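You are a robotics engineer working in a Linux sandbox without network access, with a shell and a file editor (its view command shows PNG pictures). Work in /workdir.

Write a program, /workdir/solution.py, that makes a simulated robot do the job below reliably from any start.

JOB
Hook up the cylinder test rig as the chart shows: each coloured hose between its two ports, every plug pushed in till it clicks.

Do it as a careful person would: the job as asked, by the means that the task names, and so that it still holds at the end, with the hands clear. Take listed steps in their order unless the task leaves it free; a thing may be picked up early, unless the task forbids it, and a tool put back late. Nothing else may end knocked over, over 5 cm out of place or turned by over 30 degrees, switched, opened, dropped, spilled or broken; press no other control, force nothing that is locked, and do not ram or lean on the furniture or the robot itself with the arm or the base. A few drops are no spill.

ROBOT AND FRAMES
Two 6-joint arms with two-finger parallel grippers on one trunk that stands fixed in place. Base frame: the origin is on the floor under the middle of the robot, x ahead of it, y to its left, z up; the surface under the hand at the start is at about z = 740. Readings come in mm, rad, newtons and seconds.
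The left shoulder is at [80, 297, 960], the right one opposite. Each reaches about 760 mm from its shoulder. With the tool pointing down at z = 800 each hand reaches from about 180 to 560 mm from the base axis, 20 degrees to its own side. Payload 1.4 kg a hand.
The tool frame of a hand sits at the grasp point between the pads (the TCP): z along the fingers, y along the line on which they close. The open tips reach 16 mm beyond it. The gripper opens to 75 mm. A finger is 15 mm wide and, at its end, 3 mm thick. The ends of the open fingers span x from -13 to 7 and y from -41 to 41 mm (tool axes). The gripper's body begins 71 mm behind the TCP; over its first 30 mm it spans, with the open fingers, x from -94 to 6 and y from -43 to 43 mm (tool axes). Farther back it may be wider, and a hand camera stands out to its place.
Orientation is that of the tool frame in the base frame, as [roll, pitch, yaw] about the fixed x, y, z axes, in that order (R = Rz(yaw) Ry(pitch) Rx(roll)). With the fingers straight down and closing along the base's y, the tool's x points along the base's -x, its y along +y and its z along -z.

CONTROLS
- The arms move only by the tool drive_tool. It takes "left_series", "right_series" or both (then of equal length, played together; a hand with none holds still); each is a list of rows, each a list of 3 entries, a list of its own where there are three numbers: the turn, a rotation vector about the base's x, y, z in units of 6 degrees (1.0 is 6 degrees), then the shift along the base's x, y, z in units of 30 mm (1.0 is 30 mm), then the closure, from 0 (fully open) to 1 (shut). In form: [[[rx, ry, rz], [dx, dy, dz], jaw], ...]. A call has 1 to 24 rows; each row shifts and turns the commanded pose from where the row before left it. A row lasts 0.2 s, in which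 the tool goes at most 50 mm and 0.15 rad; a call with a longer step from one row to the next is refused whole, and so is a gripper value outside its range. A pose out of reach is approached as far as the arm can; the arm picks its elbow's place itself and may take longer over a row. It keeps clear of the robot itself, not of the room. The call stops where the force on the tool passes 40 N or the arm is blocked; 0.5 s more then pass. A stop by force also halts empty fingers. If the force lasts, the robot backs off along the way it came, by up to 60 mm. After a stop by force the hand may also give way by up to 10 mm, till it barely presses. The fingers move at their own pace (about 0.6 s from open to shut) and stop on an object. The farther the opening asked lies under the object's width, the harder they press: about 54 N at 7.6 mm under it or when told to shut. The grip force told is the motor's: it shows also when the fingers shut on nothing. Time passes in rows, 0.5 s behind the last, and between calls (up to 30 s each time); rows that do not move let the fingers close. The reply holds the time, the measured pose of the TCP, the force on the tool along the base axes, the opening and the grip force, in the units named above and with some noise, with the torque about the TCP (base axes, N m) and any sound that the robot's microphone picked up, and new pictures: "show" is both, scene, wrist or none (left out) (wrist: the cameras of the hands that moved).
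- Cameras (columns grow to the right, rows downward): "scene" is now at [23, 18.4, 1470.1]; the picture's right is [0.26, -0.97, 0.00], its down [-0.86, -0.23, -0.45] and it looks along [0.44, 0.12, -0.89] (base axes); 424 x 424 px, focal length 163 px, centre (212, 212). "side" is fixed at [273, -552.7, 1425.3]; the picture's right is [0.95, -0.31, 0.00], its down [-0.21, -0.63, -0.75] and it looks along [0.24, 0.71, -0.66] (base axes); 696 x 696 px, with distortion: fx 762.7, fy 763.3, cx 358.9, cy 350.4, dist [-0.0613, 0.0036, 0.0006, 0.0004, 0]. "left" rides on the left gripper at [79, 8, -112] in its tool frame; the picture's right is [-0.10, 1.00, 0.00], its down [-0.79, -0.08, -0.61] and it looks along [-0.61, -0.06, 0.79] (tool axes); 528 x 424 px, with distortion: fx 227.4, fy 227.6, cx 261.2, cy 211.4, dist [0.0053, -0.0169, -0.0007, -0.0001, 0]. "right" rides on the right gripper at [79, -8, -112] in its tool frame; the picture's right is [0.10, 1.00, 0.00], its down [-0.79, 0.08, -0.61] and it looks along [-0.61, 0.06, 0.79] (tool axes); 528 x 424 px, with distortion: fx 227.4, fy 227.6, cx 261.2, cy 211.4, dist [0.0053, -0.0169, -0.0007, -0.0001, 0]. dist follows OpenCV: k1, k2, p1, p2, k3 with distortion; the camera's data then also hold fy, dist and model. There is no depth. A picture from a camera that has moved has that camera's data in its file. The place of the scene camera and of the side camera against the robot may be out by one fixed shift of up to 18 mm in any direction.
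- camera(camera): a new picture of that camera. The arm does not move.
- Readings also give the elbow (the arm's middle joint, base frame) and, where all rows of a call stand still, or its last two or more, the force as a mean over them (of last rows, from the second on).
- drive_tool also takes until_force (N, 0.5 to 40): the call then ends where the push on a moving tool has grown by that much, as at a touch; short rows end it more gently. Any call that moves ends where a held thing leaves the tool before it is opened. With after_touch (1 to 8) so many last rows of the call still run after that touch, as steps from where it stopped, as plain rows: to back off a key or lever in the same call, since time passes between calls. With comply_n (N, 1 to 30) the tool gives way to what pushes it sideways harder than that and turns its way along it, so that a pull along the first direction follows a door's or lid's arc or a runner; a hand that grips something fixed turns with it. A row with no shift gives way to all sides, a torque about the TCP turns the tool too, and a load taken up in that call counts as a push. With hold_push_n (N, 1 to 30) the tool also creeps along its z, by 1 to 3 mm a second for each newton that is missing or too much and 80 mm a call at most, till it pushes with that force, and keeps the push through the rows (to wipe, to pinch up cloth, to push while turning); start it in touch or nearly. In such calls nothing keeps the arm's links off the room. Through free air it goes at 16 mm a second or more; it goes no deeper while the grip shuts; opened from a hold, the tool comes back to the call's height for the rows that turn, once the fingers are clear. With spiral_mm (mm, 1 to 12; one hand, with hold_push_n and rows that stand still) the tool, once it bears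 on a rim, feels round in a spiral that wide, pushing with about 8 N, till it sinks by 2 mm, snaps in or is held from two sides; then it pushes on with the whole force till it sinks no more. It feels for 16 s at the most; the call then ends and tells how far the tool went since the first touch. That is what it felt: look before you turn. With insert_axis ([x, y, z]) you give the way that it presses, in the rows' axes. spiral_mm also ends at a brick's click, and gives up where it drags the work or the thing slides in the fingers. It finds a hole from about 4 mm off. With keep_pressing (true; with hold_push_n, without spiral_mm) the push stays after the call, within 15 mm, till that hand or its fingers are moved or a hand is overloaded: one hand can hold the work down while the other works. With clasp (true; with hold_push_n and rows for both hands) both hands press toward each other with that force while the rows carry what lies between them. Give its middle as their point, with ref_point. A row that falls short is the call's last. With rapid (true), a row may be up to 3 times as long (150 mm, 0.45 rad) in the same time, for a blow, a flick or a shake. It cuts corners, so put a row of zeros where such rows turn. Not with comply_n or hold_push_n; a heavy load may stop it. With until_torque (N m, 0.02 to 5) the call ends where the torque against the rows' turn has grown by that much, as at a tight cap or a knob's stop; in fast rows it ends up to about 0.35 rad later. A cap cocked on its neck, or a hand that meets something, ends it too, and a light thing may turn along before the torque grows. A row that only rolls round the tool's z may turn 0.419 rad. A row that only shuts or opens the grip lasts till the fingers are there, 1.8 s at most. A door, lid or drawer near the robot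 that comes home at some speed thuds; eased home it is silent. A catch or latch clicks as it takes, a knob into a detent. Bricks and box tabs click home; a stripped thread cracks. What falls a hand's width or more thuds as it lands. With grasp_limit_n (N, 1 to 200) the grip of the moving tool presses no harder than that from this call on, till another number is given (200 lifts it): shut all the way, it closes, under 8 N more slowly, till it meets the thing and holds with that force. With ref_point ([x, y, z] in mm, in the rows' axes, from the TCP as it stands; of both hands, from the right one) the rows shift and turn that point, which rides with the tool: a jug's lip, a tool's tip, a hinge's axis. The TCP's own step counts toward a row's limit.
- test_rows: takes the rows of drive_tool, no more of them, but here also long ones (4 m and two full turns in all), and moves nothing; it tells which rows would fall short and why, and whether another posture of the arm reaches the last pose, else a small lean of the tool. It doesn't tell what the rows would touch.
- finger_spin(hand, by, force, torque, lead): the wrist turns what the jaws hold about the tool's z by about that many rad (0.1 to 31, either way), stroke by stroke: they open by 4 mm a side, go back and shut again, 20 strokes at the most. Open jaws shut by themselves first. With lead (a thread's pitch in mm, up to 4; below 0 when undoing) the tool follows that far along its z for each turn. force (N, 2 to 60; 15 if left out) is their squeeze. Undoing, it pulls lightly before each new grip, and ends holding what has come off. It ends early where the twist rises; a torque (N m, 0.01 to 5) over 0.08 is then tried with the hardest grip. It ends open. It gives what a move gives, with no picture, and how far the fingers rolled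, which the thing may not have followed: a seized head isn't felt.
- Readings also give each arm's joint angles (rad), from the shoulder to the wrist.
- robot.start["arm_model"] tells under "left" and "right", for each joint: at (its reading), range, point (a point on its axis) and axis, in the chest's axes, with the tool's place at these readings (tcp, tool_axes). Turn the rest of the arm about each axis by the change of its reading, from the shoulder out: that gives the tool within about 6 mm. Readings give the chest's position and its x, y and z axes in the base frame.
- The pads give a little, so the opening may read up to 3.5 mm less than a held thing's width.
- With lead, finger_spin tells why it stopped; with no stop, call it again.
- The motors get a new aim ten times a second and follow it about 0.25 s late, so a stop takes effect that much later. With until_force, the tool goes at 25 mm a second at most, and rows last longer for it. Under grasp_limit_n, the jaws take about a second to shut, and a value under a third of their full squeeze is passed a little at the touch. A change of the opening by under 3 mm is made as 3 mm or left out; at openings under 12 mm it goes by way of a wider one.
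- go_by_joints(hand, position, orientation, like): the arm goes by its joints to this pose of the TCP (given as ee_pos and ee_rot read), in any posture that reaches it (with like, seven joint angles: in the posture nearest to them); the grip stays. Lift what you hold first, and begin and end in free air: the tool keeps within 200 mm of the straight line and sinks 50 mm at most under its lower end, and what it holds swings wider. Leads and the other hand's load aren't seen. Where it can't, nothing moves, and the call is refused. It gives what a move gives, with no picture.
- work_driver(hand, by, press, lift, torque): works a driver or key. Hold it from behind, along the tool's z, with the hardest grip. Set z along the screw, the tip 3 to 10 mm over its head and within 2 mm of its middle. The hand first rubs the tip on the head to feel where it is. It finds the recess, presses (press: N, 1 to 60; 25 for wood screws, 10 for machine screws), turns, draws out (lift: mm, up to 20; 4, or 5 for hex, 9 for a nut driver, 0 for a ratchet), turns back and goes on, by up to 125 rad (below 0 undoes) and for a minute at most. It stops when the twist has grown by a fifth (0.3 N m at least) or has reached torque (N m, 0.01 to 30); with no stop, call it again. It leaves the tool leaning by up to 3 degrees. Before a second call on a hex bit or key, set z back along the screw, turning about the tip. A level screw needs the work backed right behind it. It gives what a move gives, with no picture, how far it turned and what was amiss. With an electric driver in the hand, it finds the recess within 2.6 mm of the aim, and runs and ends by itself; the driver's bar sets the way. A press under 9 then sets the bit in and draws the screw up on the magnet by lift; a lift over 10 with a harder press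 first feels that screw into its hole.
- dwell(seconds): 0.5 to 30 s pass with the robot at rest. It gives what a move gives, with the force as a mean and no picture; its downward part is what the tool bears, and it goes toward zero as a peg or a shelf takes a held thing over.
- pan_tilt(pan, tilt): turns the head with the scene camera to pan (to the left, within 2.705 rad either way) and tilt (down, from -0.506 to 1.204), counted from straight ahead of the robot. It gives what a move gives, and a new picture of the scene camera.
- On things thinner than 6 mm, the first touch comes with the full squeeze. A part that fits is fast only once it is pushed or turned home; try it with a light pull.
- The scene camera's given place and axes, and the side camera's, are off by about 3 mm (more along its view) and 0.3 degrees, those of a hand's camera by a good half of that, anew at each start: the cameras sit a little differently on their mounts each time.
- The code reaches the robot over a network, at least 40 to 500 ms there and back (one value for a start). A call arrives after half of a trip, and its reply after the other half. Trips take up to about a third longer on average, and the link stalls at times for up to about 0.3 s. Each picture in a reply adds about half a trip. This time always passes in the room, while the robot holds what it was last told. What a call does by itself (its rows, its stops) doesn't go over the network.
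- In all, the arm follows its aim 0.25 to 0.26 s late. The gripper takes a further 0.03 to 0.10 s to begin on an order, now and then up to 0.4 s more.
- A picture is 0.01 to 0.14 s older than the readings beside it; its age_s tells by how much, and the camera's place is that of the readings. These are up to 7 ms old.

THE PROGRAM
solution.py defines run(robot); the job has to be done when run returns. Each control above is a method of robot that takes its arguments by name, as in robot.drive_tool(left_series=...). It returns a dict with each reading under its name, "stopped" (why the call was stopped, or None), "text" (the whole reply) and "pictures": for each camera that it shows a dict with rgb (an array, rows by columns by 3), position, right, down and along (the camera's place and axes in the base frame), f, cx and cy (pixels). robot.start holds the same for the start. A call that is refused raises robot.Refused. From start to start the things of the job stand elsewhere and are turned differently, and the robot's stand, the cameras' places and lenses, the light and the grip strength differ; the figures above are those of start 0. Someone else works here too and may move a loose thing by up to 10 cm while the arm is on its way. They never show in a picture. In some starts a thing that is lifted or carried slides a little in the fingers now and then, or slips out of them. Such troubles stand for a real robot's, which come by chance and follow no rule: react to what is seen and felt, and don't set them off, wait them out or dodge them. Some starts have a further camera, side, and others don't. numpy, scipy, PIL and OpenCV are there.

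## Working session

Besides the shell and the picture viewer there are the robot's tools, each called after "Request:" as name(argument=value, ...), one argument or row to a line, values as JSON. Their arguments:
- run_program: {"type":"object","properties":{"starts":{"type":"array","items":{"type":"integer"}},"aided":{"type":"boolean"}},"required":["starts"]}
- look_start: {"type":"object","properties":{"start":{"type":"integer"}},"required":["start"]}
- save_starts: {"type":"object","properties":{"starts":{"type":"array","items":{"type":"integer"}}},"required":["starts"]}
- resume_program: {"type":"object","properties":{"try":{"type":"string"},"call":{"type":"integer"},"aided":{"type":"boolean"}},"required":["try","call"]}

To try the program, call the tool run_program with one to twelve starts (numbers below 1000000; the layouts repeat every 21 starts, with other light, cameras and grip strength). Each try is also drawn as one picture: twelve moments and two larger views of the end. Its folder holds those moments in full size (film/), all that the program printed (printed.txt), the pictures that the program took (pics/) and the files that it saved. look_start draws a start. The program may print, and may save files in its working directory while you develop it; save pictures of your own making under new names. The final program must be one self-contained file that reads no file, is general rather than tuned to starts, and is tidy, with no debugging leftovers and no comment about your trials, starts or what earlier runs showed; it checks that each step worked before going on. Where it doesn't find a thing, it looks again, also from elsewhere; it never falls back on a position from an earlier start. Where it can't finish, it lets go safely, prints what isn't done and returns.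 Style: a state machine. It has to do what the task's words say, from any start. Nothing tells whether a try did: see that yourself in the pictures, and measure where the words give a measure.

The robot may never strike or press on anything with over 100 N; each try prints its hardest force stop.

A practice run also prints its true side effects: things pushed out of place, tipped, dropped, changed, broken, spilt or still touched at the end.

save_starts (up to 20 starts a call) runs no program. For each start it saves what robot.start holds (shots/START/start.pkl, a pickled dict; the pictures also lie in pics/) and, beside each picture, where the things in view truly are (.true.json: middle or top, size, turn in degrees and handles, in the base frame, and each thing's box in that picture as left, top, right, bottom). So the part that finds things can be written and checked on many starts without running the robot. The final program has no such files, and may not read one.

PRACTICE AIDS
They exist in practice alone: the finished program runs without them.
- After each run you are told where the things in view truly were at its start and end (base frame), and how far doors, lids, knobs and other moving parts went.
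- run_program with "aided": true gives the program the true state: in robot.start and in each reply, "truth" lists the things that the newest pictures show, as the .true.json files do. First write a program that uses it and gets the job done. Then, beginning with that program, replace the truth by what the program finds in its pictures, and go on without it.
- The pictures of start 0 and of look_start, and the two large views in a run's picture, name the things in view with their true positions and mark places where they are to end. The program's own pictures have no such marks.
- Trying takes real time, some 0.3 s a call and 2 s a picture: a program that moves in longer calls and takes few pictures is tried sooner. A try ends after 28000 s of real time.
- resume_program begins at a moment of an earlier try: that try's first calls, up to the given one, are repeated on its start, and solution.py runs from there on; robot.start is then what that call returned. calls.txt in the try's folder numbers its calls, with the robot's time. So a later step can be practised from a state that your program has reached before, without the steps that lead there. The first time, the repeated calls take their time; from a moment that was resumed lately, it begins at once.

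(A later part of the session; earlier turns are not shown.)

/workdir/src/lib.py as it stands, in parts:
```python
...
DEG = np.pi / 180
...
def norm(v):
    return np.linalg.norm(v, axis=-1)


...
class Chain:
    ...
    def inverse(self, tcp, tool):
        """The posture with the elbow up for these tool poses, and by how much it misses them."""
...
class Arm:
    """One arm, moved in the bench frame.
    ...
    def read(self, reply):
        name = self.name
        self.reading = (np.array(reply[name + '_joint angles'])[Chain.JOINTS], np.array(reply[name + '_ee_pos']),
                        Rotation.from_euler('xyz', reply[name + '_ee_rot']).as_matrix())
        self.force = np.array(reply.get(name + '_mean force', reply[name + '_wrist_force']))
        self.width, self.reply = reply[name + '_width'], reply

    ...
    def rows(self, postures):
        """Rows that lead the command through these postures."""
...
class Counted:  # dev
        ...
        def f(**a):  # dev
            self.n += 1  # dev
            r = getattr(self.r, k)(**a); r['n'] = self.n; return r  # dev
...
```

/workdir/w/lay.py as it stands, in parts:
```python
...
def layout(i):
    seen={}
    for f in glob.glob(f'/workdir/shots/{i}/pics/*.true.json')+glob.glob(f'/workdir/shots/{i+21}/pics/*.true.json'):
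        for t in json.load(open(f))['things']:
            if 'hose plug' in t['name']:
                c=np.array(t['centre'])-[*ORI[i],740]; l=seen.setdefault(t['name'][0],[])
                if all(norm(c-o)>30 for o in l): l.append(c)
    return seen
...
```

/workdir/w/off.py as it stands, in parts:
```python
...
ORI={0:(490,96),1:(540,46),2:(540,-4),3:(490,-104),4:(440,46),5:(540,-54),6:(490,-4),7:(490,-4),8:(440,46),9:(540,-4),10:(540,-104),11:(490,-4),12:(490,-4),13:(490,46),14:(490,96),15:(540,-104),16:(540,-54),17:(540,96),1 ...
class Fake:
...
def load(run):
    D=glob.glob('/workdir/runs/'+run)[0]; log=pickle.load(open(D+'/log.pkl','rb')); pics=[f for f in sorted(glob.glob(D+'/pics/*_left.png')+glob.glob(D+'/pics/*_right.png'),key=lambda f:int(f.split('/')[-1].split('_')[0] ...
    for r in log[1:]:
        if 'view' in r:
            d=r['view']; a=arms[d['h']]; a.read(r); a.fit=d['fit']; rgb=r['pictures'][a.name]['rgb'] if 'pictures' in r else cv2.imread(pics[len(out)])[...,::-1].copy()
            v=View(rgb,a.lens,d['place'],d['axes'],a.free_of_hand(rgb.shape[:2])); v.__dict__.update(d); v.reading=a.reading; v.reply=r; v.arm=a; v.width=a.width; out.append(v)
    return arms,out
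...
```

```bash
cd /workdir/runs/020_start7; grep -vE '^(left|right) move|^  view' out.txt | sed -E 's/ +/ /g; s/\[ /[/g' | awk '/STATE plug/{c++} c>=1' | head -110 | cut -c1-170
```

```text
STATE plug call 98 cpu 11
TAKE right blue plug [-188.2 -261.6 14.7 -84.9 33. 0. ] 28 askew 15 cost 15 [56.2 14.1]
 plug blue [-190.2 -274.7 6.5 -98.5 -0.4] score 1.17 quality 0.66
 found [-3.1 -0.9 -0.7 1.4 -1. ] drift [0. 0. 0.]
 grip 13.5 dz 1.7 F [-1.2 0.4 6.5]
 in hand [12.1 0. -8.8]
 held [-38.6 -228.3 41.1 -0.4 0.9] moved [4.1 -0. 0.1 -0.2 0. ] quality 0.38 drift [0.4 0.2 0.3]
 aim 2 (0, 0) tip [-2.8 -0.2 -0.2]
 press 3 tip [3.9 0.5 3. ] [-0.1 33.9 0.3] F [-4. -0.5 1.2] w 13.5 []
 press 6 tip [6.9 0.2 0.5] [-0.1 33.1 0.3] F [-6. 0.3 -1.7] w 13.5 []
 press 9 tip [9.9 0.1 1. ] [-0. 33.1 0.1] F [-8.7 0.2 -2.1] w 13.5 []
 press 12 tip [13.8 -0.2 1.3] [-0.1 33.5 0.3] F [-8.4 0.6 -2.3] w 13.5 []
 press 15 tip [16.1 -0.3 1.5] [-0.1 33.1 0.1] F [-14.5 -1.2 0.5] w 13.5 []
 press 18 tip [17.6 -0.7 1.8] [-0.1 32.7 0. ] F [-18. -0.1 1.7] w 13.5 []
 press 21 tip [18.5 -0.6 1.9] [-0.1 32.7 0. ] F [-20.8 -0. 3.4] w 13.5 []
 press 24 tip [22.9 -1.2 2.9] [-0.1 33.5 0.2] F [-19.7 0.4 -0.7] w 13.5 ['heard: snap']
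 press 8 tip [19.7 -0.3 -0.7] [0.2 31.8 -0. ] F [-13.9 0.3 9.1] w 13.5 []
 press 0 tip [17.6 0.6 -1.2] [0.3 32.1 0.2] F [-2.5 0.6 6.4] w 13.5 []
 press -5 tip [16. 3.5 -1.2] [0.7 32.8 0.4] F [5.2 0.6 0.5] w 13.5 []
 press 0 tip [17.1 2.4 -0.5] [0.6 33. 0.3] F [2. -0.2 -2.6] w 13.5 []
STATE survey call 139 cpu 11
 plug blue [-143.8 114.6 7.5 74. 0. ] score 1.25 quality 0.69
 blue 1 426 [-22.2 -228. 0. ] [-143.8 114.6 74. ]
 plug green [-226.1 -278.3 7.4 -76.4 -0.1] score 1.25 quality 0.76
 plug green [-295.9 20.6 7.4 102.3 0.2] score 1.25 quality 0.59
 green 0 360 [-226.1 -278.3 -76.4] [-295.9 20.6 102.3]
 yellow 0
 plug red [-275.6 329.4 7.4 91.3 0. ] score 1.23 quality 0.45
 plug red [-267. 17.6 7.3 -88.5 -0. ] score 1.25 quality 0.71
 red 0 357 [-275.6 329.4 91.3] [-267. 17.6 -88.5]
STATE choose call 143 cpu 12
CHOOSE blue 1 slant 70 dist 364
 plan plan_plug blue []
STATE plug call 143 cpu 12
TAKE right blue plug [-147.2 102.9 14.7 74. 33. 0. ] 28 askew 0 cost 0 [99.8 74.4]
 plug blue [-142.8 115.4 6.7 74. -0.4] score 1.17 quality 0.57
 found [1. 0.8 -0.8 -0. -0.4] drift [-0.6 -0.2 -1.5]
 grip 13.5 dz 2.4 F [-1.2 -1.9 7.3]
 in hand [11.9 0. -9.6]
 held [-39.2 1.7 38.9 0.2 -0.3] moved [7. 0.7 -0.1 0. 0.2] quality 0.40 drift [-1.2 0. -0.2]
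 aim A (0, 0) tip [-2.9 0.7 1.2]
 press 3 tip [5.4 -1.6 5.6] [-0.8 34.7 -0. ] F [-2.2 -1.8 0.5] w 13.5 []
 press 6 tip [8.6 -3.4 2.7] [-0.7 33.5 -0.6] F [-7.6 -0.1 2.9] w 13.5 []
 press 9 tip [9.4 -4.2 2.4] [-0.5 33.4 -1. ] F [-12.4 -1.3 3.9] w 13.5 []
 press 12 tip [10.3 -4.7 2.3] [-0.5 33.4 -1. ] F [-15.6 -1. 3.5] w 13.5 []
 press 15 tip [11.6 -5.6 2.6] [-0.6 33.3 -1.1] F [-19.2 -2.1 4.2] w 13.5 []
 press 18 tip [12.5 -6.1 2.8] [-0.5 33.2 -1.4] F [-22.4 -2.1 5. ] w 13.5 []
 press 21 tip [13.3 -6.8 3. ] [-0.5 33.2 -1.4] F [-25.6 -1.5 5.3] w 13.5 []
 press 24 tip [14.3 -7.9 3.2] [-0.7 33.2 -1.5] F [-24.8 2.4 6.9] w 13.5 []
 press 27 tip [15. -8.3 3.3] [-0.7 33.2 -1.5] F [-30.8 -0.6 6.7] w 13.5 []
 press 30 tip [15.7 -8.7 3.3] [-0.8 33. -1.5] F [-33.6 -0.2 7.2] w 13.5 []
 press 33 tip [16.7 -9.3 3.7] [-0.9 33. -1.6] F [-37.2 -2. 7.2] w 13.5 []
 press 8 tip [10.3 -4.1 -0.9] [0.3 31.4 -1.3] F [-15.6 -1.4 5.9] w 13.5 []
 press 0 tip [9.2 0.7 -1.7] [0.6 32.8 0.1] F [1.3 2.9 -0. ] w 13.5 []
 held [-43.4 -2.5 40.6 -0.2 0.1] moved [1. -0. 0. -0.2 0.3] quality 0.39 drift [0. -1.7 -1.4]
 aim A (0, 2) tip [-2.5 -1. 0.5]
 press 3 tip [4.4 -0.7 3.3] [-0.7 34.2 0.2] F [-2. -1.8 0.3] w 13.5 []
 press 6 tip [11.1 -2.1 4.4] [-1.3 34.6 -0.2] F [-7.6 -2.3 1.6] w 13.5 []
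 press 9 tip [12.5 -3.6 2.7] [-1.1 33.3 -0.5] F [-13.6 -1.9 5. ] w 13.5 []
 press 12 tip [13.6 -4.3 3.2] [-1. 33.1 -0.6] F [-17.2 -1.2 7. ] w 13.5 []
 press 15 tip [14.2 -4.9 3.3] [-1. 32.9 -1. ] F [-20.6 -2.1 7.8] w 13.5 []
 press 18 tip [15.1 -5.4 3.3] [-1. 33. -1.1] F [-19.7 1.4 8.9] w 13.5 []
 press 21 tip [15.9 -6.3 4. ] [-0.9 33. -1.2] F [-26.3 -2.2 7. ] w 13.5 []
 press 24 tip [17. -6.9 4.2] [-0.9 33. -1.2] F [-27.8 -1. 7.3] w 13.5 []
 press 27 tip [18.1 -7.7 3.9] [-1.1 33. -1.4] F [-32.1 -1.8 8.9] w 13.5 []
 press 30 tip [18.5 -8.4 4.3] [-1.1 33.1 -1.5] F [-32.5 0.4 8.5] w 13.5 []
 press 33 tip [19.3 -8.5 4.1] [-1.3 33. -1.6] F [-35.3 -0.9 8.6] w 13.5 []
 press 8 tip [13.1 -4.1 1. ] [-0.3 31.9 -1.3] F [-16.8 -0.7 10.6] w 13.5 []
 press 0 tip [9.9 -1.5 0.6] [0.1 32.3 -0.7] F [-3.5 1.3 8.5] w 13.5 []
 held [-45.6 -0.5 37. -0.5 -0.2] moved [0.6 -0.1 -0. -0.2 0.5] quality 0.31 drift [-0.7 -1.1 -1. ]
 aim A (0, -2) tip [-3.1 1.6 0.8]
 press 3 tip [5.8 1.5 4.3] [-0.6 34.6 0.9] F [-2.3 -2.1 0.4] w 13.5 []
 press 6 tip [11.2 1.4 5.2] [-0.1 34.3 0.2] F [-10.9 -2.5 6.2] w 13.5 []
 press 9 tip [12.8 -0.1 4.8] [-0. 33.3 0.1] F [-17.3 -2. 10.7] w 13.5 []
 press 12 tip [13.7 -0.8 4.8] [0.1 33.1 -0.3] F [-17.7 0.7 11.5] w 13.5 []
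 press 15 tip [14.4 -1.4 4.6] [0. 33. -0.3] F [-23.1 -2.2 12.4] w 13.5 []
 press 18 tip [15.4 -2.3 4.8] [-0.1 33. -0.4] F [-22.2 1.8 12.3] w 13.5 []
 press 21 tip [16.3 -2.8 4.9] [-0.2 33. -0.6] F [-28.8 -2.6 11.8] w 13.5 []
 press 24 tip [17.2 -3.5 4.8] [-0.2 32.9 -0.6] F [-30.4 -1.2 10.6] w 13.5 []
 press 27 tip [18.1 -3.8 4.9] [-0.3 32.9 -0.7] F [-33.8 -1.7 12.3] w 13.5 []
 press 30 tip [19.5 -4.8 5.1] [-0.5 32.9 -0.8] F [-37.6 -2. 11.9] w 13.5 []
 SHORT stopped in row 4 (right hand): the force on the tool passed its limit at 40 N (the readings are from after the stop); the commanded pose is now the measured one []
FAILED the right arm was held up
STATE recover call 222 cpu 13
STATE survey call 224 cpu 13
 plug blue [-172.1 117.7 7.4 86. -0.2] score 1.25 quality 0.81
 blue 1 429 [-22.2 -228. 0. ] [-172.1 117.7 86. ]
 plug green [-226.1 -278.1 7.3 -76.6 -0.1] score 1.25 quality 0.73
 plug green [-295.7 21. 7.4 101.9 0.1] score 1.25 quality 0.60
 green 0 354 [-226.1 -278.1 -76.6] [-295.7 21. 101.9]
 yellow 0
 plug red [-274.7 328.9 7.3 90.8 -0.1] score 1.25 quality 0.68
 plug red [-266.4 21.5 7.3 -89.7 0.2] score 1.23 quality 0.44
 red 0 357 [-274.7 328.9 90.8] [-266.4 21.5 -89.7]
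STATE choose call 228 cpu 14
CHOOSE blue 1 slant 67 dist 377
 plan plan_plug blue []
STATE plug call 228 cpu 14
TAKE right blue plug [-172.9 105.5 14.7 86. 33. 0. ] 28 askew 0 cost 0 [123.1 72.7]
 plug blue [-171. 119.9 6.5 87.8 -0.6] score 1.17 quality 0.60
 found [1. 2.3 -0.9 1.8 -0.4] drift [0.6 0.4 -1.3]
 grip 13.5 dz 1.3 F [-1. -3.1 10.4]
 in hand [12.1 0. -8.6]
 held [-42. 0.7 39.1 -0.3 0.9] moved [4.3 0.4 0. -0.3 0.4] quality 0.45 drift [-1.1 0.1 -0.2]
 aim A (0, 0) tip [-3. -0.3 0.7]
 press 3 tip [3.8 0.5 5.3] [-0.4 34. 0.5] F [-1.4 -0.4 0.7] w 13.5 []
 press 6 tip [5.7 -1.3 3. ] [-0.5 33.1 0.2] F [-6.8 0.3 2.5] w 13.5 []
 press 9 tip [6.6 -2.1 3. ] [-0.4 33. -0.1] F [-12.4 -1.5 4.1] w 13.5 []
 press 12 tip [7.4 -2.8 3.5] [-0.6 32.8 -0.3] F [-15.4 -2.2 3.3] w 13.5 []
 press 15 tip [8.3 -3.5 3.5] [-0.6 32.7 -0.3] F [-17.5 -0.9 4.1] w 13.5 []
```

```bash
cd /workdir/w; python3 lay.py; python3 -c "
from lay import *
for i in range(21):
    L=layout(i); print(i,ORI[i],' '.join(c+str([[int(round(v)) for v in p[:2]] for p in sorted(L[c],key=lambda p:-p[1])]).replace(' ','') for c in 'ybrg'))
"
```

```text
0 (490, 96) y[[-141,130],[-15,-153]] b[[-28,151],[-122,-264]] r[[-152,310],[-36,20]] g[[-255,101],[-230,-210]]
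1 (540, 46) y[[-121,200],[-16,-93]] b[[-25,243],[-155,-179]] r[[-262,197],[-141,-90]] g[[-168,97],[-184,-214]]
2 (540, -4) y[[-39,226],[-30,-86]] b[[-114,195],[-21,-237]] r[[-121,309],[-23,12]] g[[-198,33],[-164,-277]]
3 (490, -104) y[[-158,61],[-35,-224]] b[[-29,171],[-132,-259]] r[[-245,257],[-142,-38]] g[[-270,66],[-198,-237]]
4 (440, 46) y[[-23,210],[-27,-102]] b[[-63,239],[-122,-199]] r[[-170,183],[-241,-121]] g[[-184,51],[-164,-260]]
5 (540, -54) y[[-69,195],[-30,-114]] b[[-94,153],[-184,-273]] r[[-183,229],[-125,-78]] g[[-99,68],[-69,-243]]
6 (490, -4) y[[-84,183],[-168,-116]] b[[-159,294],[-53,-116]] r[[-59,347],[-47,35]] g[[-204,131],[-265,-175]]
7 (490, -4) y[[-63,89],[-151,-210]] b[[-115,161],[-190,-275]] r[[-17,206],[-18,-106]] g[[-207,170],[-259,-138]]
8 (440, 46) y[[-29,268],[-82,-39]] b[[-135,286],[-28,-143]] r[[-169,213],[-246,-90]] g[[-233,141],[-272,-168]]
9 (540, -4) y[[-64,218],[-91,-92]] b[[-130,166],[-30,-265]] r[[-181,197],[-151,-113]] g[[-255,174],[-222,-136]]
10 (540, -104) y[[-62,96],[-55,-216]] b[[-34,236],[-164,-187]] r[[-107,284],[-180,-19]] g[[-233,163],[-269,-147]]
11 (490, -4) y[[-67,125],[-151,-176]] b[[-150,306],[-30,-119]] r[[-266,205],[-134,-78]] g[[-139,193],[-236,-104]]
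12 (490, -4) y[[-49,211],[-60,-101]] b[[-90,332],[-140,-107]] r[[-165,203],[-287,-82]] g[[-241,96],[-169,-207]]
13 (490, 46) y[[-20,130],[-52,-180]] b[[-166,255],[-117,-184]] r[[-212,212],[-141,-91]] g[[-256,208],[-240,-104]]
14 (490, 96) y[[-70,255],[-15,-52]] b[[-28,139],[-11,-303]] r[[-157,264],[-170,-48]] g[[-270,164],[-164,-129]]
15 (540, -104) y[[-46,186],[-37,-126]] b[[-122,149],[-103,-293]] r[[-176,242],[-168,-70]] g[[-252,169],[-204,-139]]
16 (540, -54) y[[-53,202],[-65,-110]] b[[-159,275],[-101,-163]] r[[-89,332],[-171,31]] g[[-214,113],[-275,-193]]
17 (540, 96) y[[-25,245],[-61,-65]] b[[-116,150],[-47,-286]] r[[-135,283],[-164,-28]] g[[-211,171],[-244,-139]]
18 (540, 96) y[[-40,163],[-63,-148]] b[[-2,340],[-116,-88]] r[[-276,193],[-159,-96]] g[[-198,65],[-246,-244]]
19 (490, -54) y[[-37,136],[-35,-176]] b[[-70,258],[-15,-179]] r[[-161,151],[-139,-161]] g[[-216,26],[-149,-279]]
20 (440, -54) y[[-57,160],[-41,-151]] b[[-96,211],[-192,-221]] r[[-237,250],[-175,-55]] g[[-210,182],[-189,-129]]
```

View /workdir/w/v.png

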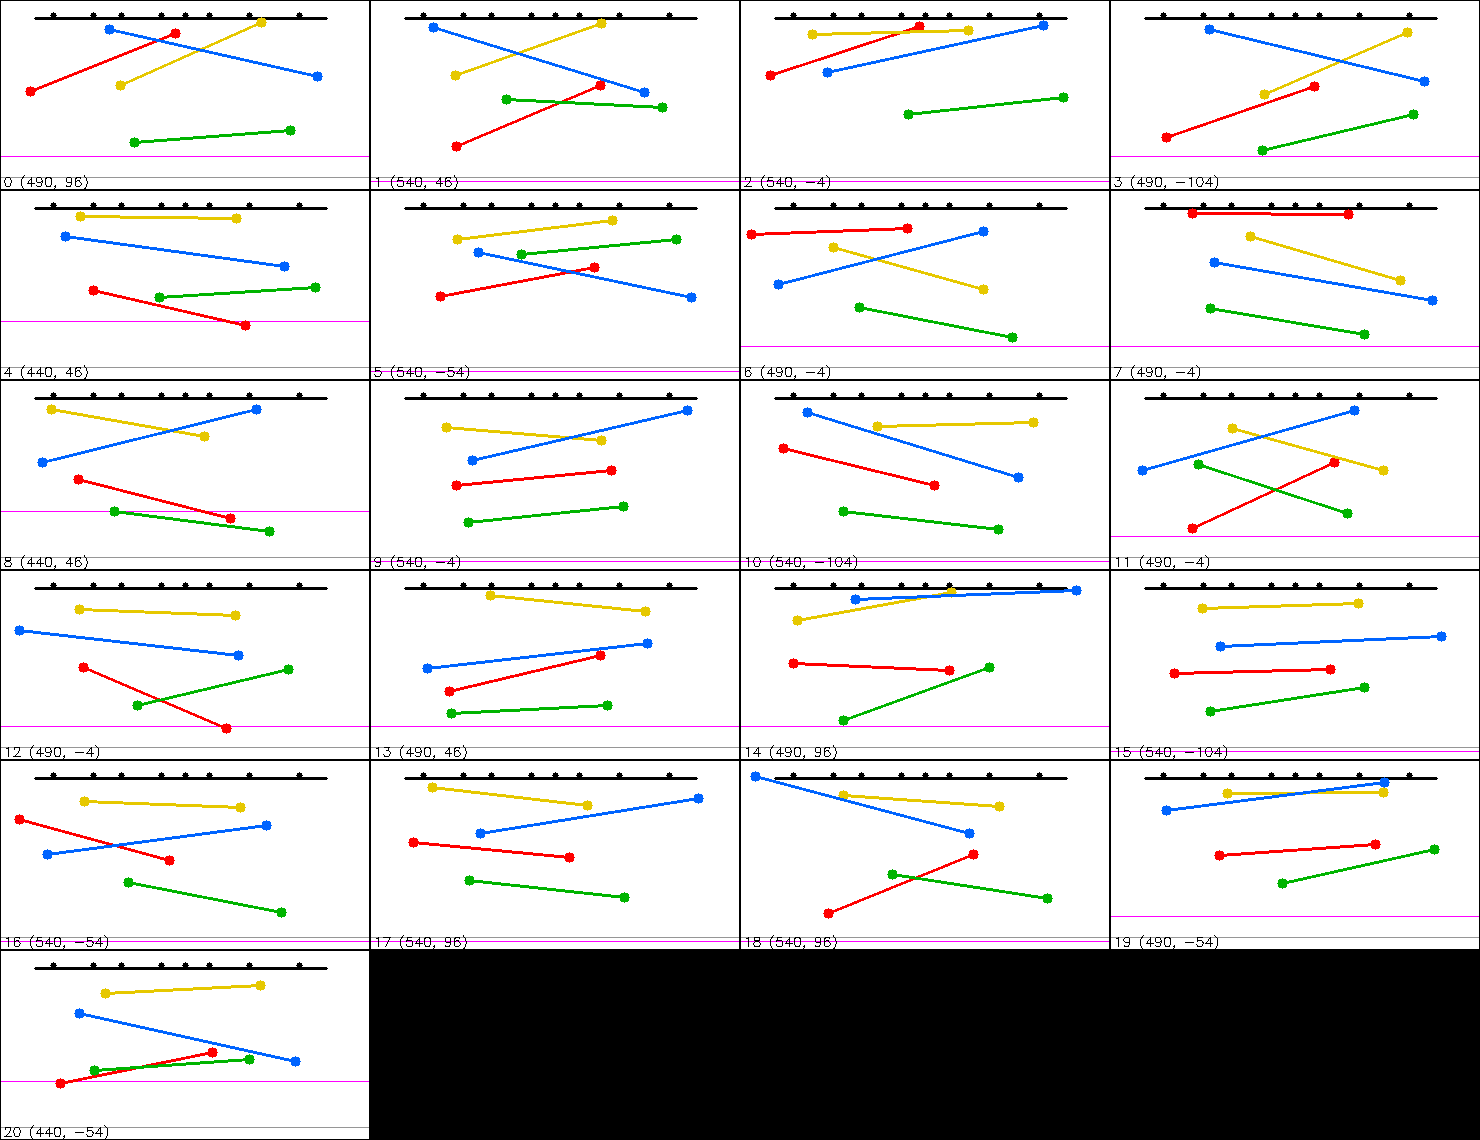

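```bash
cd /workdir/runs; for d in 016* 004* 015* 017* 018* 019* 020*; do echo $d $(stat -c '%y' $d/calls.txt | cut -c12-19) $(stat -c '%y' $d/pics/* | sort | sed -n '1p;$p' | cut -c12-19) $(wc -l < $d/calls.txt) $(ls $d/pics/*.png | wc -l) $(tail -1 $d/calls.txt | cut -c1-60); done; ls 020_start7; head -5 020_start7/calls.txt | cut -c1-200
```

```text
016_start10 00:00:00 00:00:00 00:00:00 52 27 52 98.2 s drive_tool
016_start16 00:00:00 00:00:00 00:00:00 53 28 53 106.2 s drive_tool
016_start17 00:00:00 00:00:00 00:00:00 52 27 52 98.1 s drive_tool
016_start2 00:00:00 00:00:00 00:00:00 53 28 53 98.8 s drive_tool
016_start3 00:00:00 00:00:00 00:00:00 53 28 53 98.2 s drive_tool
016_start4 00:00:00 00:00:00 00:00:00 53 28 53 96.0 s drive_tool
016_start5 00:00:00 00:00:00 00:00:00 53 28 53 100.9 s drive_tool
016_start7 00:00:00 00:00:00 00:00:00 55 29 55 107.7 s drive_tool
016_start8 00:00:00 00:00:00 00:00:00 53 28 53 98.5 s drive_tool
016_start9 00:00:00 00:00:00 00:00:00 53 28 53 121.9 s drive_tool
004_start13 00:00:00 00:00:00 00:00:00 60 58 60 141.5 s drive_tool
004_start2 00:00:00 00:00:00 00:00:00 60 58 60 144.3 s drive_tool
004_start9 00:00:00 00:00:00 00:00:00 60 58 60 174.8 s drive_tool
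015_start0 00:00:00 00:00:00 00:00:00 53 28 53 109.1 s drive_tool
015_start2 00:00:00 00:00:00 00:00:00 52 27 52 94.3 s drive_tool
017_start7 00:00:00 00:00:00 00:00:00 137 38 137 266.3 s camera
018_start2 00:00:00 00:00:00 00:00:00 220 4 220 30.8 s test_rows
019_start7 00:00:00 00:00:00 4
020_start7 00:00:00 00:00:00 00:00:00 403 54 403 649.6 s camera
calls.txt
film
film.png
log.pkl
out.txt
pics
printed.txt
solution.py
states.pkl
1 2.9 s drive_tool
2 4.8 s drive_tool
3 5.8 s drive_tool
4 8.3 s drive_tool
5 9.4 s drive_toolstat: cannot statx '019_start7/calls.txt': No such file or directory
bash: 019_start7/calls.txt: No such file or directory
tail: cannot open '019_start7/calls.txt' for reading: No such file or directory
```

```bash
cd /workdir/runs/020_start7; grep -vE '^  view' out.txt | sed -E 's/ +/ /g; s/\[ /[/g' | awk '/STATE plug call 143/{c++} c>=1' | grep -v press | head -60 | cut -c1-170
```

```text
STATE plug call 143 cpu 12
left move [-192. 524. 200. 10. 25. 0.] err [-0.5 -1.7 -2.2 0.8 -0.5 -0.2] F [-2.1 -2.4 -1.4] w 24.2
TAKE right blue plug [-147.2 102.9 14.7 74. 33. 0. ] 28 askew 0 cost 0 [99.8 74.4]
right move [-147.2 102.9 46.7 74. 33. 0. ] err [0.6 -1.2 0.4 0.1 -0.9 0.7] F [0. 0.3 0.7] w 28.6
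 plug blue [-142.8 115.4 6.7 74. -0.4] score 1.17 quality 0.57
 found [1. 0.8 -0.8 -0. -0.4] drift [-0.6 -0.2 -1.5]
right move [-145.8 103. 34.7 74. 33. 0. ] err [0. -0.6 0.2 0.1 -0.8 0.6] F [-0.2 0.3 0.5] w 28.6
right move [-145.8 103. 21.7 74. 33. 0. ] err [-0.6 -0.9 1. 0.1 -0.5 0.4] F [0.2 0.6 1.2] w 28.6
right move [-145.8 103. 21.7 74. 33. 0. ] err [-1.2 -0.5 -0.7 0.1 -0.6 0.5] F [-1.8 -2. 1.4] w 28.6
right move [-145.8 103. 20.4 74. 33. 0. ] err [-0.6 -0.8 -1.5 0.1 -0.6 0.5] F [-1.9 -1.8 1.6] w 28.6
right move [-145.8 103. 19.1 74. 33. 0. ] err [-0.2 -0.7 -0.6 0.1 -0.6 0.5] F [-0.5 -1.6 1.4] w 28.6
right move [-145.8 103. 17.8 74. 33. 0. ] err [-0.6 -0.3 -0.2 0.1 -0.6 0.4] F [-1.4 -1.2 2.8] w 28.6
right move [-145.8 103. 16.5 74. 33. 0. ] err [-1.1 0.1 0.7 0.2 -0.5 0.6] F [-0.7 -2.1 8.9] w 28.6
 grip 13.5 dz 2.4 F [-1.2 -1.9 7.3]
 in hand [11.9 0. -9.6]
right move [-60.1 0. 49.6 0. 33. 0. ] err [-2.6 -0.3 -1. 0.3 -0.6 0. ] F [-2.1 -2.3 1.5] w 13.3
right move [-57.1 0. 49.6 0. 33. 0. ] err [-1.5 0.4 -0.5 0.3 -0.4 0.1] F [-3.1 -2.5 0.5] w 13.3
right move [-57.1 0. 49.6 0. 33. 0. ] err [-0.9 -0.6 -0.6 0.1 -0.3 0. ] F [-1. -1. -0.1] w 13.3
right move [-57.1 0. 49.6 0. 33. 0. ] err [0.6 0.6 -0.3 0.3 -0.2 0.2] F [-3. -2.2 1.2] w 13.3
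 held [-39.2 1.7 38.9 0.2 -0.3] moved [7. 0.7 -0.1 0. 0.2] quality 0.40 drift [-1.2 0. -0.2]
right move [-59.9 -0.6 49.9 0. 33. 0. ] err [0.4 0.3 -2.8 0.3 -0.6 0. ] F [2.3 1.9 0. ] w 13.3
right move [-59.9 -0.6 49.9 0. 33. 0. ] err [-0.9 -0.8 -2.6 0.2 -0.3 0.1] F [1.8 2.1 -1.9] w 13.5
right move [-59.9 -0.6 49.9 0. 33. 0. ] err [-0.1 0.1 -0.7 0.3 -0.1 0.3] F [1.2 1. -2.2] w 13.5
right move [-56.9 -0.6 49.9 0. 33. 0. ] err [2.1 3.1 3. 0.1 0.5 0.8] F [-1.8 -1.9 -0.7] w 13.5
right move [-56.9 -0.6 49.9 0. 33. 0. ] err [0.1 0.4 0.9 0.2 0. 0.5] F [-1.8 -0.7 0.1] w 13.5
right move [-56.9 -0.6 49.9 0. 33. 0. ] err [0.1 0.7 1. 0.1 0.3 0.2] F [-2. -2.5 0.6] w 13.5
 aim A (0, 0) tip [-2.9 0.7 1.2]
right move [-62.9 -0.6 51.9 0. 33. 0. ] err [-0.5 -3.2 -3.5 0.7 -0.4 -1. ] F [1.1 0.5 -1.3] w 13.5
right move [-62.9 -0.6 51.9 0. 33. 0. ] err [-0.4 -0.5 -0.1 0.2 0.1 -0.5] F [2.4 1.6 -1.4] w 13.5
 held [-43.4 -2.5 40.6 -0.2 0.1] moved [1. -0. 0. -0.2 0.3] quality 0.39 drift [0. -1.7 -1.4]
right move [-62.1 1.4 53. 0. 33. 0. ] err [1.2 1.3 1.2 0.3 0.4 0. ] F [-0.9 -1.4 -1.6] w 13.5
right move [-62.1 1.4 53. 0. 33. 0. ] err [0.3 -0.1 0.2 0.1 0.2 -0.2] F [1.4 0.9 -1.2] w 13.5
right move [-59.1 1.4 53. 0. 33. 0. ] err [0.4 0.3 2.3 -0. 0.5 0. ] F [-2.3 -1.6 -0.4] w 13.5
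right move [-59.1 1.4 53. 0. 33. 0. ] err [0.3 0.1 1.9 -0. 0.4 -0. ] F [-1.2 -0.7 0.8] w 13.5
right move [-59.1 1.4 53. 0. 33. 0. ] err [0.5 -0.9 0.3 -0.1 0.2 -0.1] F [-1. -2.1 1. ] w 13.5
 aim A (0, 2) tip [-2.5 -1. 0.5]
right move [-65.1 1.4 49. 0. 33. 0. ] err [-2.2 -3.1 -4.1 -0.1 -0.6 -1.3] F [2. 1.3 -1.2] w 13.5
right move [-65.1 1.4 49. 0. 33. 0. ] err [-0.3 -1.6 -0.8 -0.3 -0.2 -0.7] F [1.2 1.4 -1.2] w 13.5
right move [-65.1 1.4 49. 0. 33. 0. ] err [-0.2 -1.2 -1.1 -0.2 -0.3 -0.3] F [1. 1.2 -1.6] w 13.5
 held [-45.6 -0.5 37. -0.5 -0.2] moved [0.6 -0.1 -0. -0.2 0.5] quality 0.31 drift [-0.7 -1.1 -1. ]
right move [-62. 0.8 48.6 0. 33. 0. ] err [-0.7 -0.3 0.3 -0.4 -0.3 -0.1] F [-2. -0.1 -1. ] w 13.5
right move [-62. 0.8 48.6 0. 33. 0. ] err [0.3 1.2 0.6 -0.3 0.1 0.3] F [-0.7 0.6 -0.9] w 13.5
right move [-62. 0.8 48.6 0. 33. 0. ] err [0.5 0.9 0.5 -0.3 0.1 0.3] F [0.3 1.2 0.1] w 13.5
right move [-59. 0.8 48.6 0. 33. 0. ] err [0.3 0.1 1.6 -0.3 0.1 0.4] F [-2.7 -1.7 0.7] w 13.5
right move [-59. 0.8 48.6 0. 33. 0. ] err [0.4 1.4 1.4 -0.1 0.2 0.5] F [-0.9 -0.8 0.7] w 13.5
right move [-59. 0.8 48.6 0. 33. 0. ] err [-0.1 1.5 0.5 -0.1 0.3 0.5] F [0.1 0.5 1.1] w 13.5
 aim A (0, -2) tip [-3.1 1.6 0.8]
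 SHORT stopped in row 4 (right hand): the force on the tool passed its limit at 40 N (the readings are from after the stop); the commanded pose is now the measured one []
FAILED the right arm was held up
STATE recover call 222 cpu 13
right move [-100. 1.3 165. 0.6 31.5 0. ] err [8. -2. -0.2 -0.4 1.3 -0.4] F [1.5 1.1 -0.8] w 24.4
STATE survey call 224 cpu 13
right move [-180.6 -163.4 190. 0. 5. 0. ] err [10.1 -4.3 1.2 -1.5 1.9 -1.1] F [2.3 0.6 1.5] w 24.4
left move [-223.9 179.8 190. 0. 5. 0. ] err [1.4 -2.9 -1.6 -0.6 0.3 -0.7] F [-1.4 1.2 -0.6] w 24.2
 plug blue [-172.1 117.7 7.4 86. -0.2] score 1.25 quality 0.81
 blue 1 429 [-22.2 -228. 0. ] [-172.1 117.7 86. ]
 plug green [-226.1 -278.1 7.3 -76.6 -0.1] score 1.25 quality 0.73
 plug green [-295.7 21. 7.4 101.9 0.1] score 1.25 quality 0.60
 green 0 354 [-226.1 -278.1 -76.6] [-295.7 21. 101.9]
 yellow 0
```

```bash
cd /workdir/w; cat > fr.py <<'E'
from off import *
import sys
for run in sys.argv[1:]:
  D=glob.glob('/workdir/runs/'+run+'*')[0]; log=pickle.load(open(D+'/log.pkl','rb')); rb=Fake(log[0])
  for h in ('left','right'):
    a=Arm(rb,h); rows=[]; prev=None
    for r in log[1:]:
        if 'cmd' in r and r['cmd'][0]==h:
            a.read(r); qc=a.chain.inverse(*r['cmd'][1])[0]; qm=a.chain.inverse(*a.reading[1:])[0]
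            if prev is not None and norm(a.force)<5: rows.append(np.r_[qc-qm,qm-prev])
            prev=qm
    R=np.array(rows)/DEG
    with np.printoptions(precision=2):
      for lo,hi in ((0.08,1),(1,999)):
        out=[]
        for j in range(6):
            p=R[(R[:,6+j]>lo)&(R[:,6+j]<hi),j]; m=R[(R[:,6+j]<-lo)&(R[:,6+j]>-hi),j]
            out.append('%5.2f/%5.2f(%.2f)'%(np.median(p),np.median(m),(np.std(p)+np.std(m))/2) if len(p) and len(m) else '-')
        print(run,h,lo,' '.join(out))
E
python3 fr.py 020 017 016_start2 016_start3 016_start9 2>&1 | grep -v Warn
```

```text
020 left 0.08 -0.22/-0.21(0.23)  0.20/ 0.23(0.27) -0.12/-0.16(0.23)  0.40/-0.32(0.63)  0.25/-0.36(0.26)  0.15/-0.48(0.37)
020 left 1 -0.26/-0.19(0.26)  0.25/ 0.14(0.21) -0.29/-0.53(0.38)  0.68/-0.42(0.33)  0.33/-0.61(0.38)  0.45/-0.71(0.31)
020 right 0.08  0.51/ 0.48(0.44)  0.27/-0.14(0.33) -0.33/-0.42(0.79)  0.53/ 0.31(0.68) -0.37/-0.49(2.35)  0.32/-0.27(0.36)
020 right 1  0.08/-0.10(1.74)  0.26/-0.20(2.95) -0.15/-0.32(0.90)  0.72/-0.10(3.82)  0.16/-0.65(3.73)  0.59/-0.59(11.82)
017 left 0.08 -  0.04/ 0.03(0.27) -0.19/-0.00(0.21)  0.32/-0.47(0.28)  0.75/-0.33(0.02)  0.49/-0.31(0.05)
017 left 1 -0.03/ 0.07(0.12)  0.21/ 0.18(0.14) -0.19/-0.09(0.17)  0.52/-0.45(0.20)  0.40/-0.68(0.12)  0.64/-0.60(0.17)
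017 right 0.08 -0.07/-0.22(0.10)  0.45/-0.05(0.56) -0.24/-0.60(0.35)  0.70/-0.26(0.78)  0.53/-0.49(0.21)  0.19/-0.58(0.38)
017 right 1 -0.11/-0.18(1.57)  0.28/ 0.13(1.34) -0.11/-0.77(2.12)  0.76/-0.30(4.04)  0.33/-0.58(2.77)  0.53/-0.84(9.56)
Traceback (most recent call last):
  File "/workdir/w/fr.py", line 17, in <module>
    p=R[(R[:,6+j]>lo)&(R[:,6+j]<hi),j]; m=R[(R[:,6+j]<-lo)&(R[:,6+j]>-hi),j]
         ~^^^^^^^
IndexError: too many indices for array: array is 1-dimensional, but 2 were indexed
```

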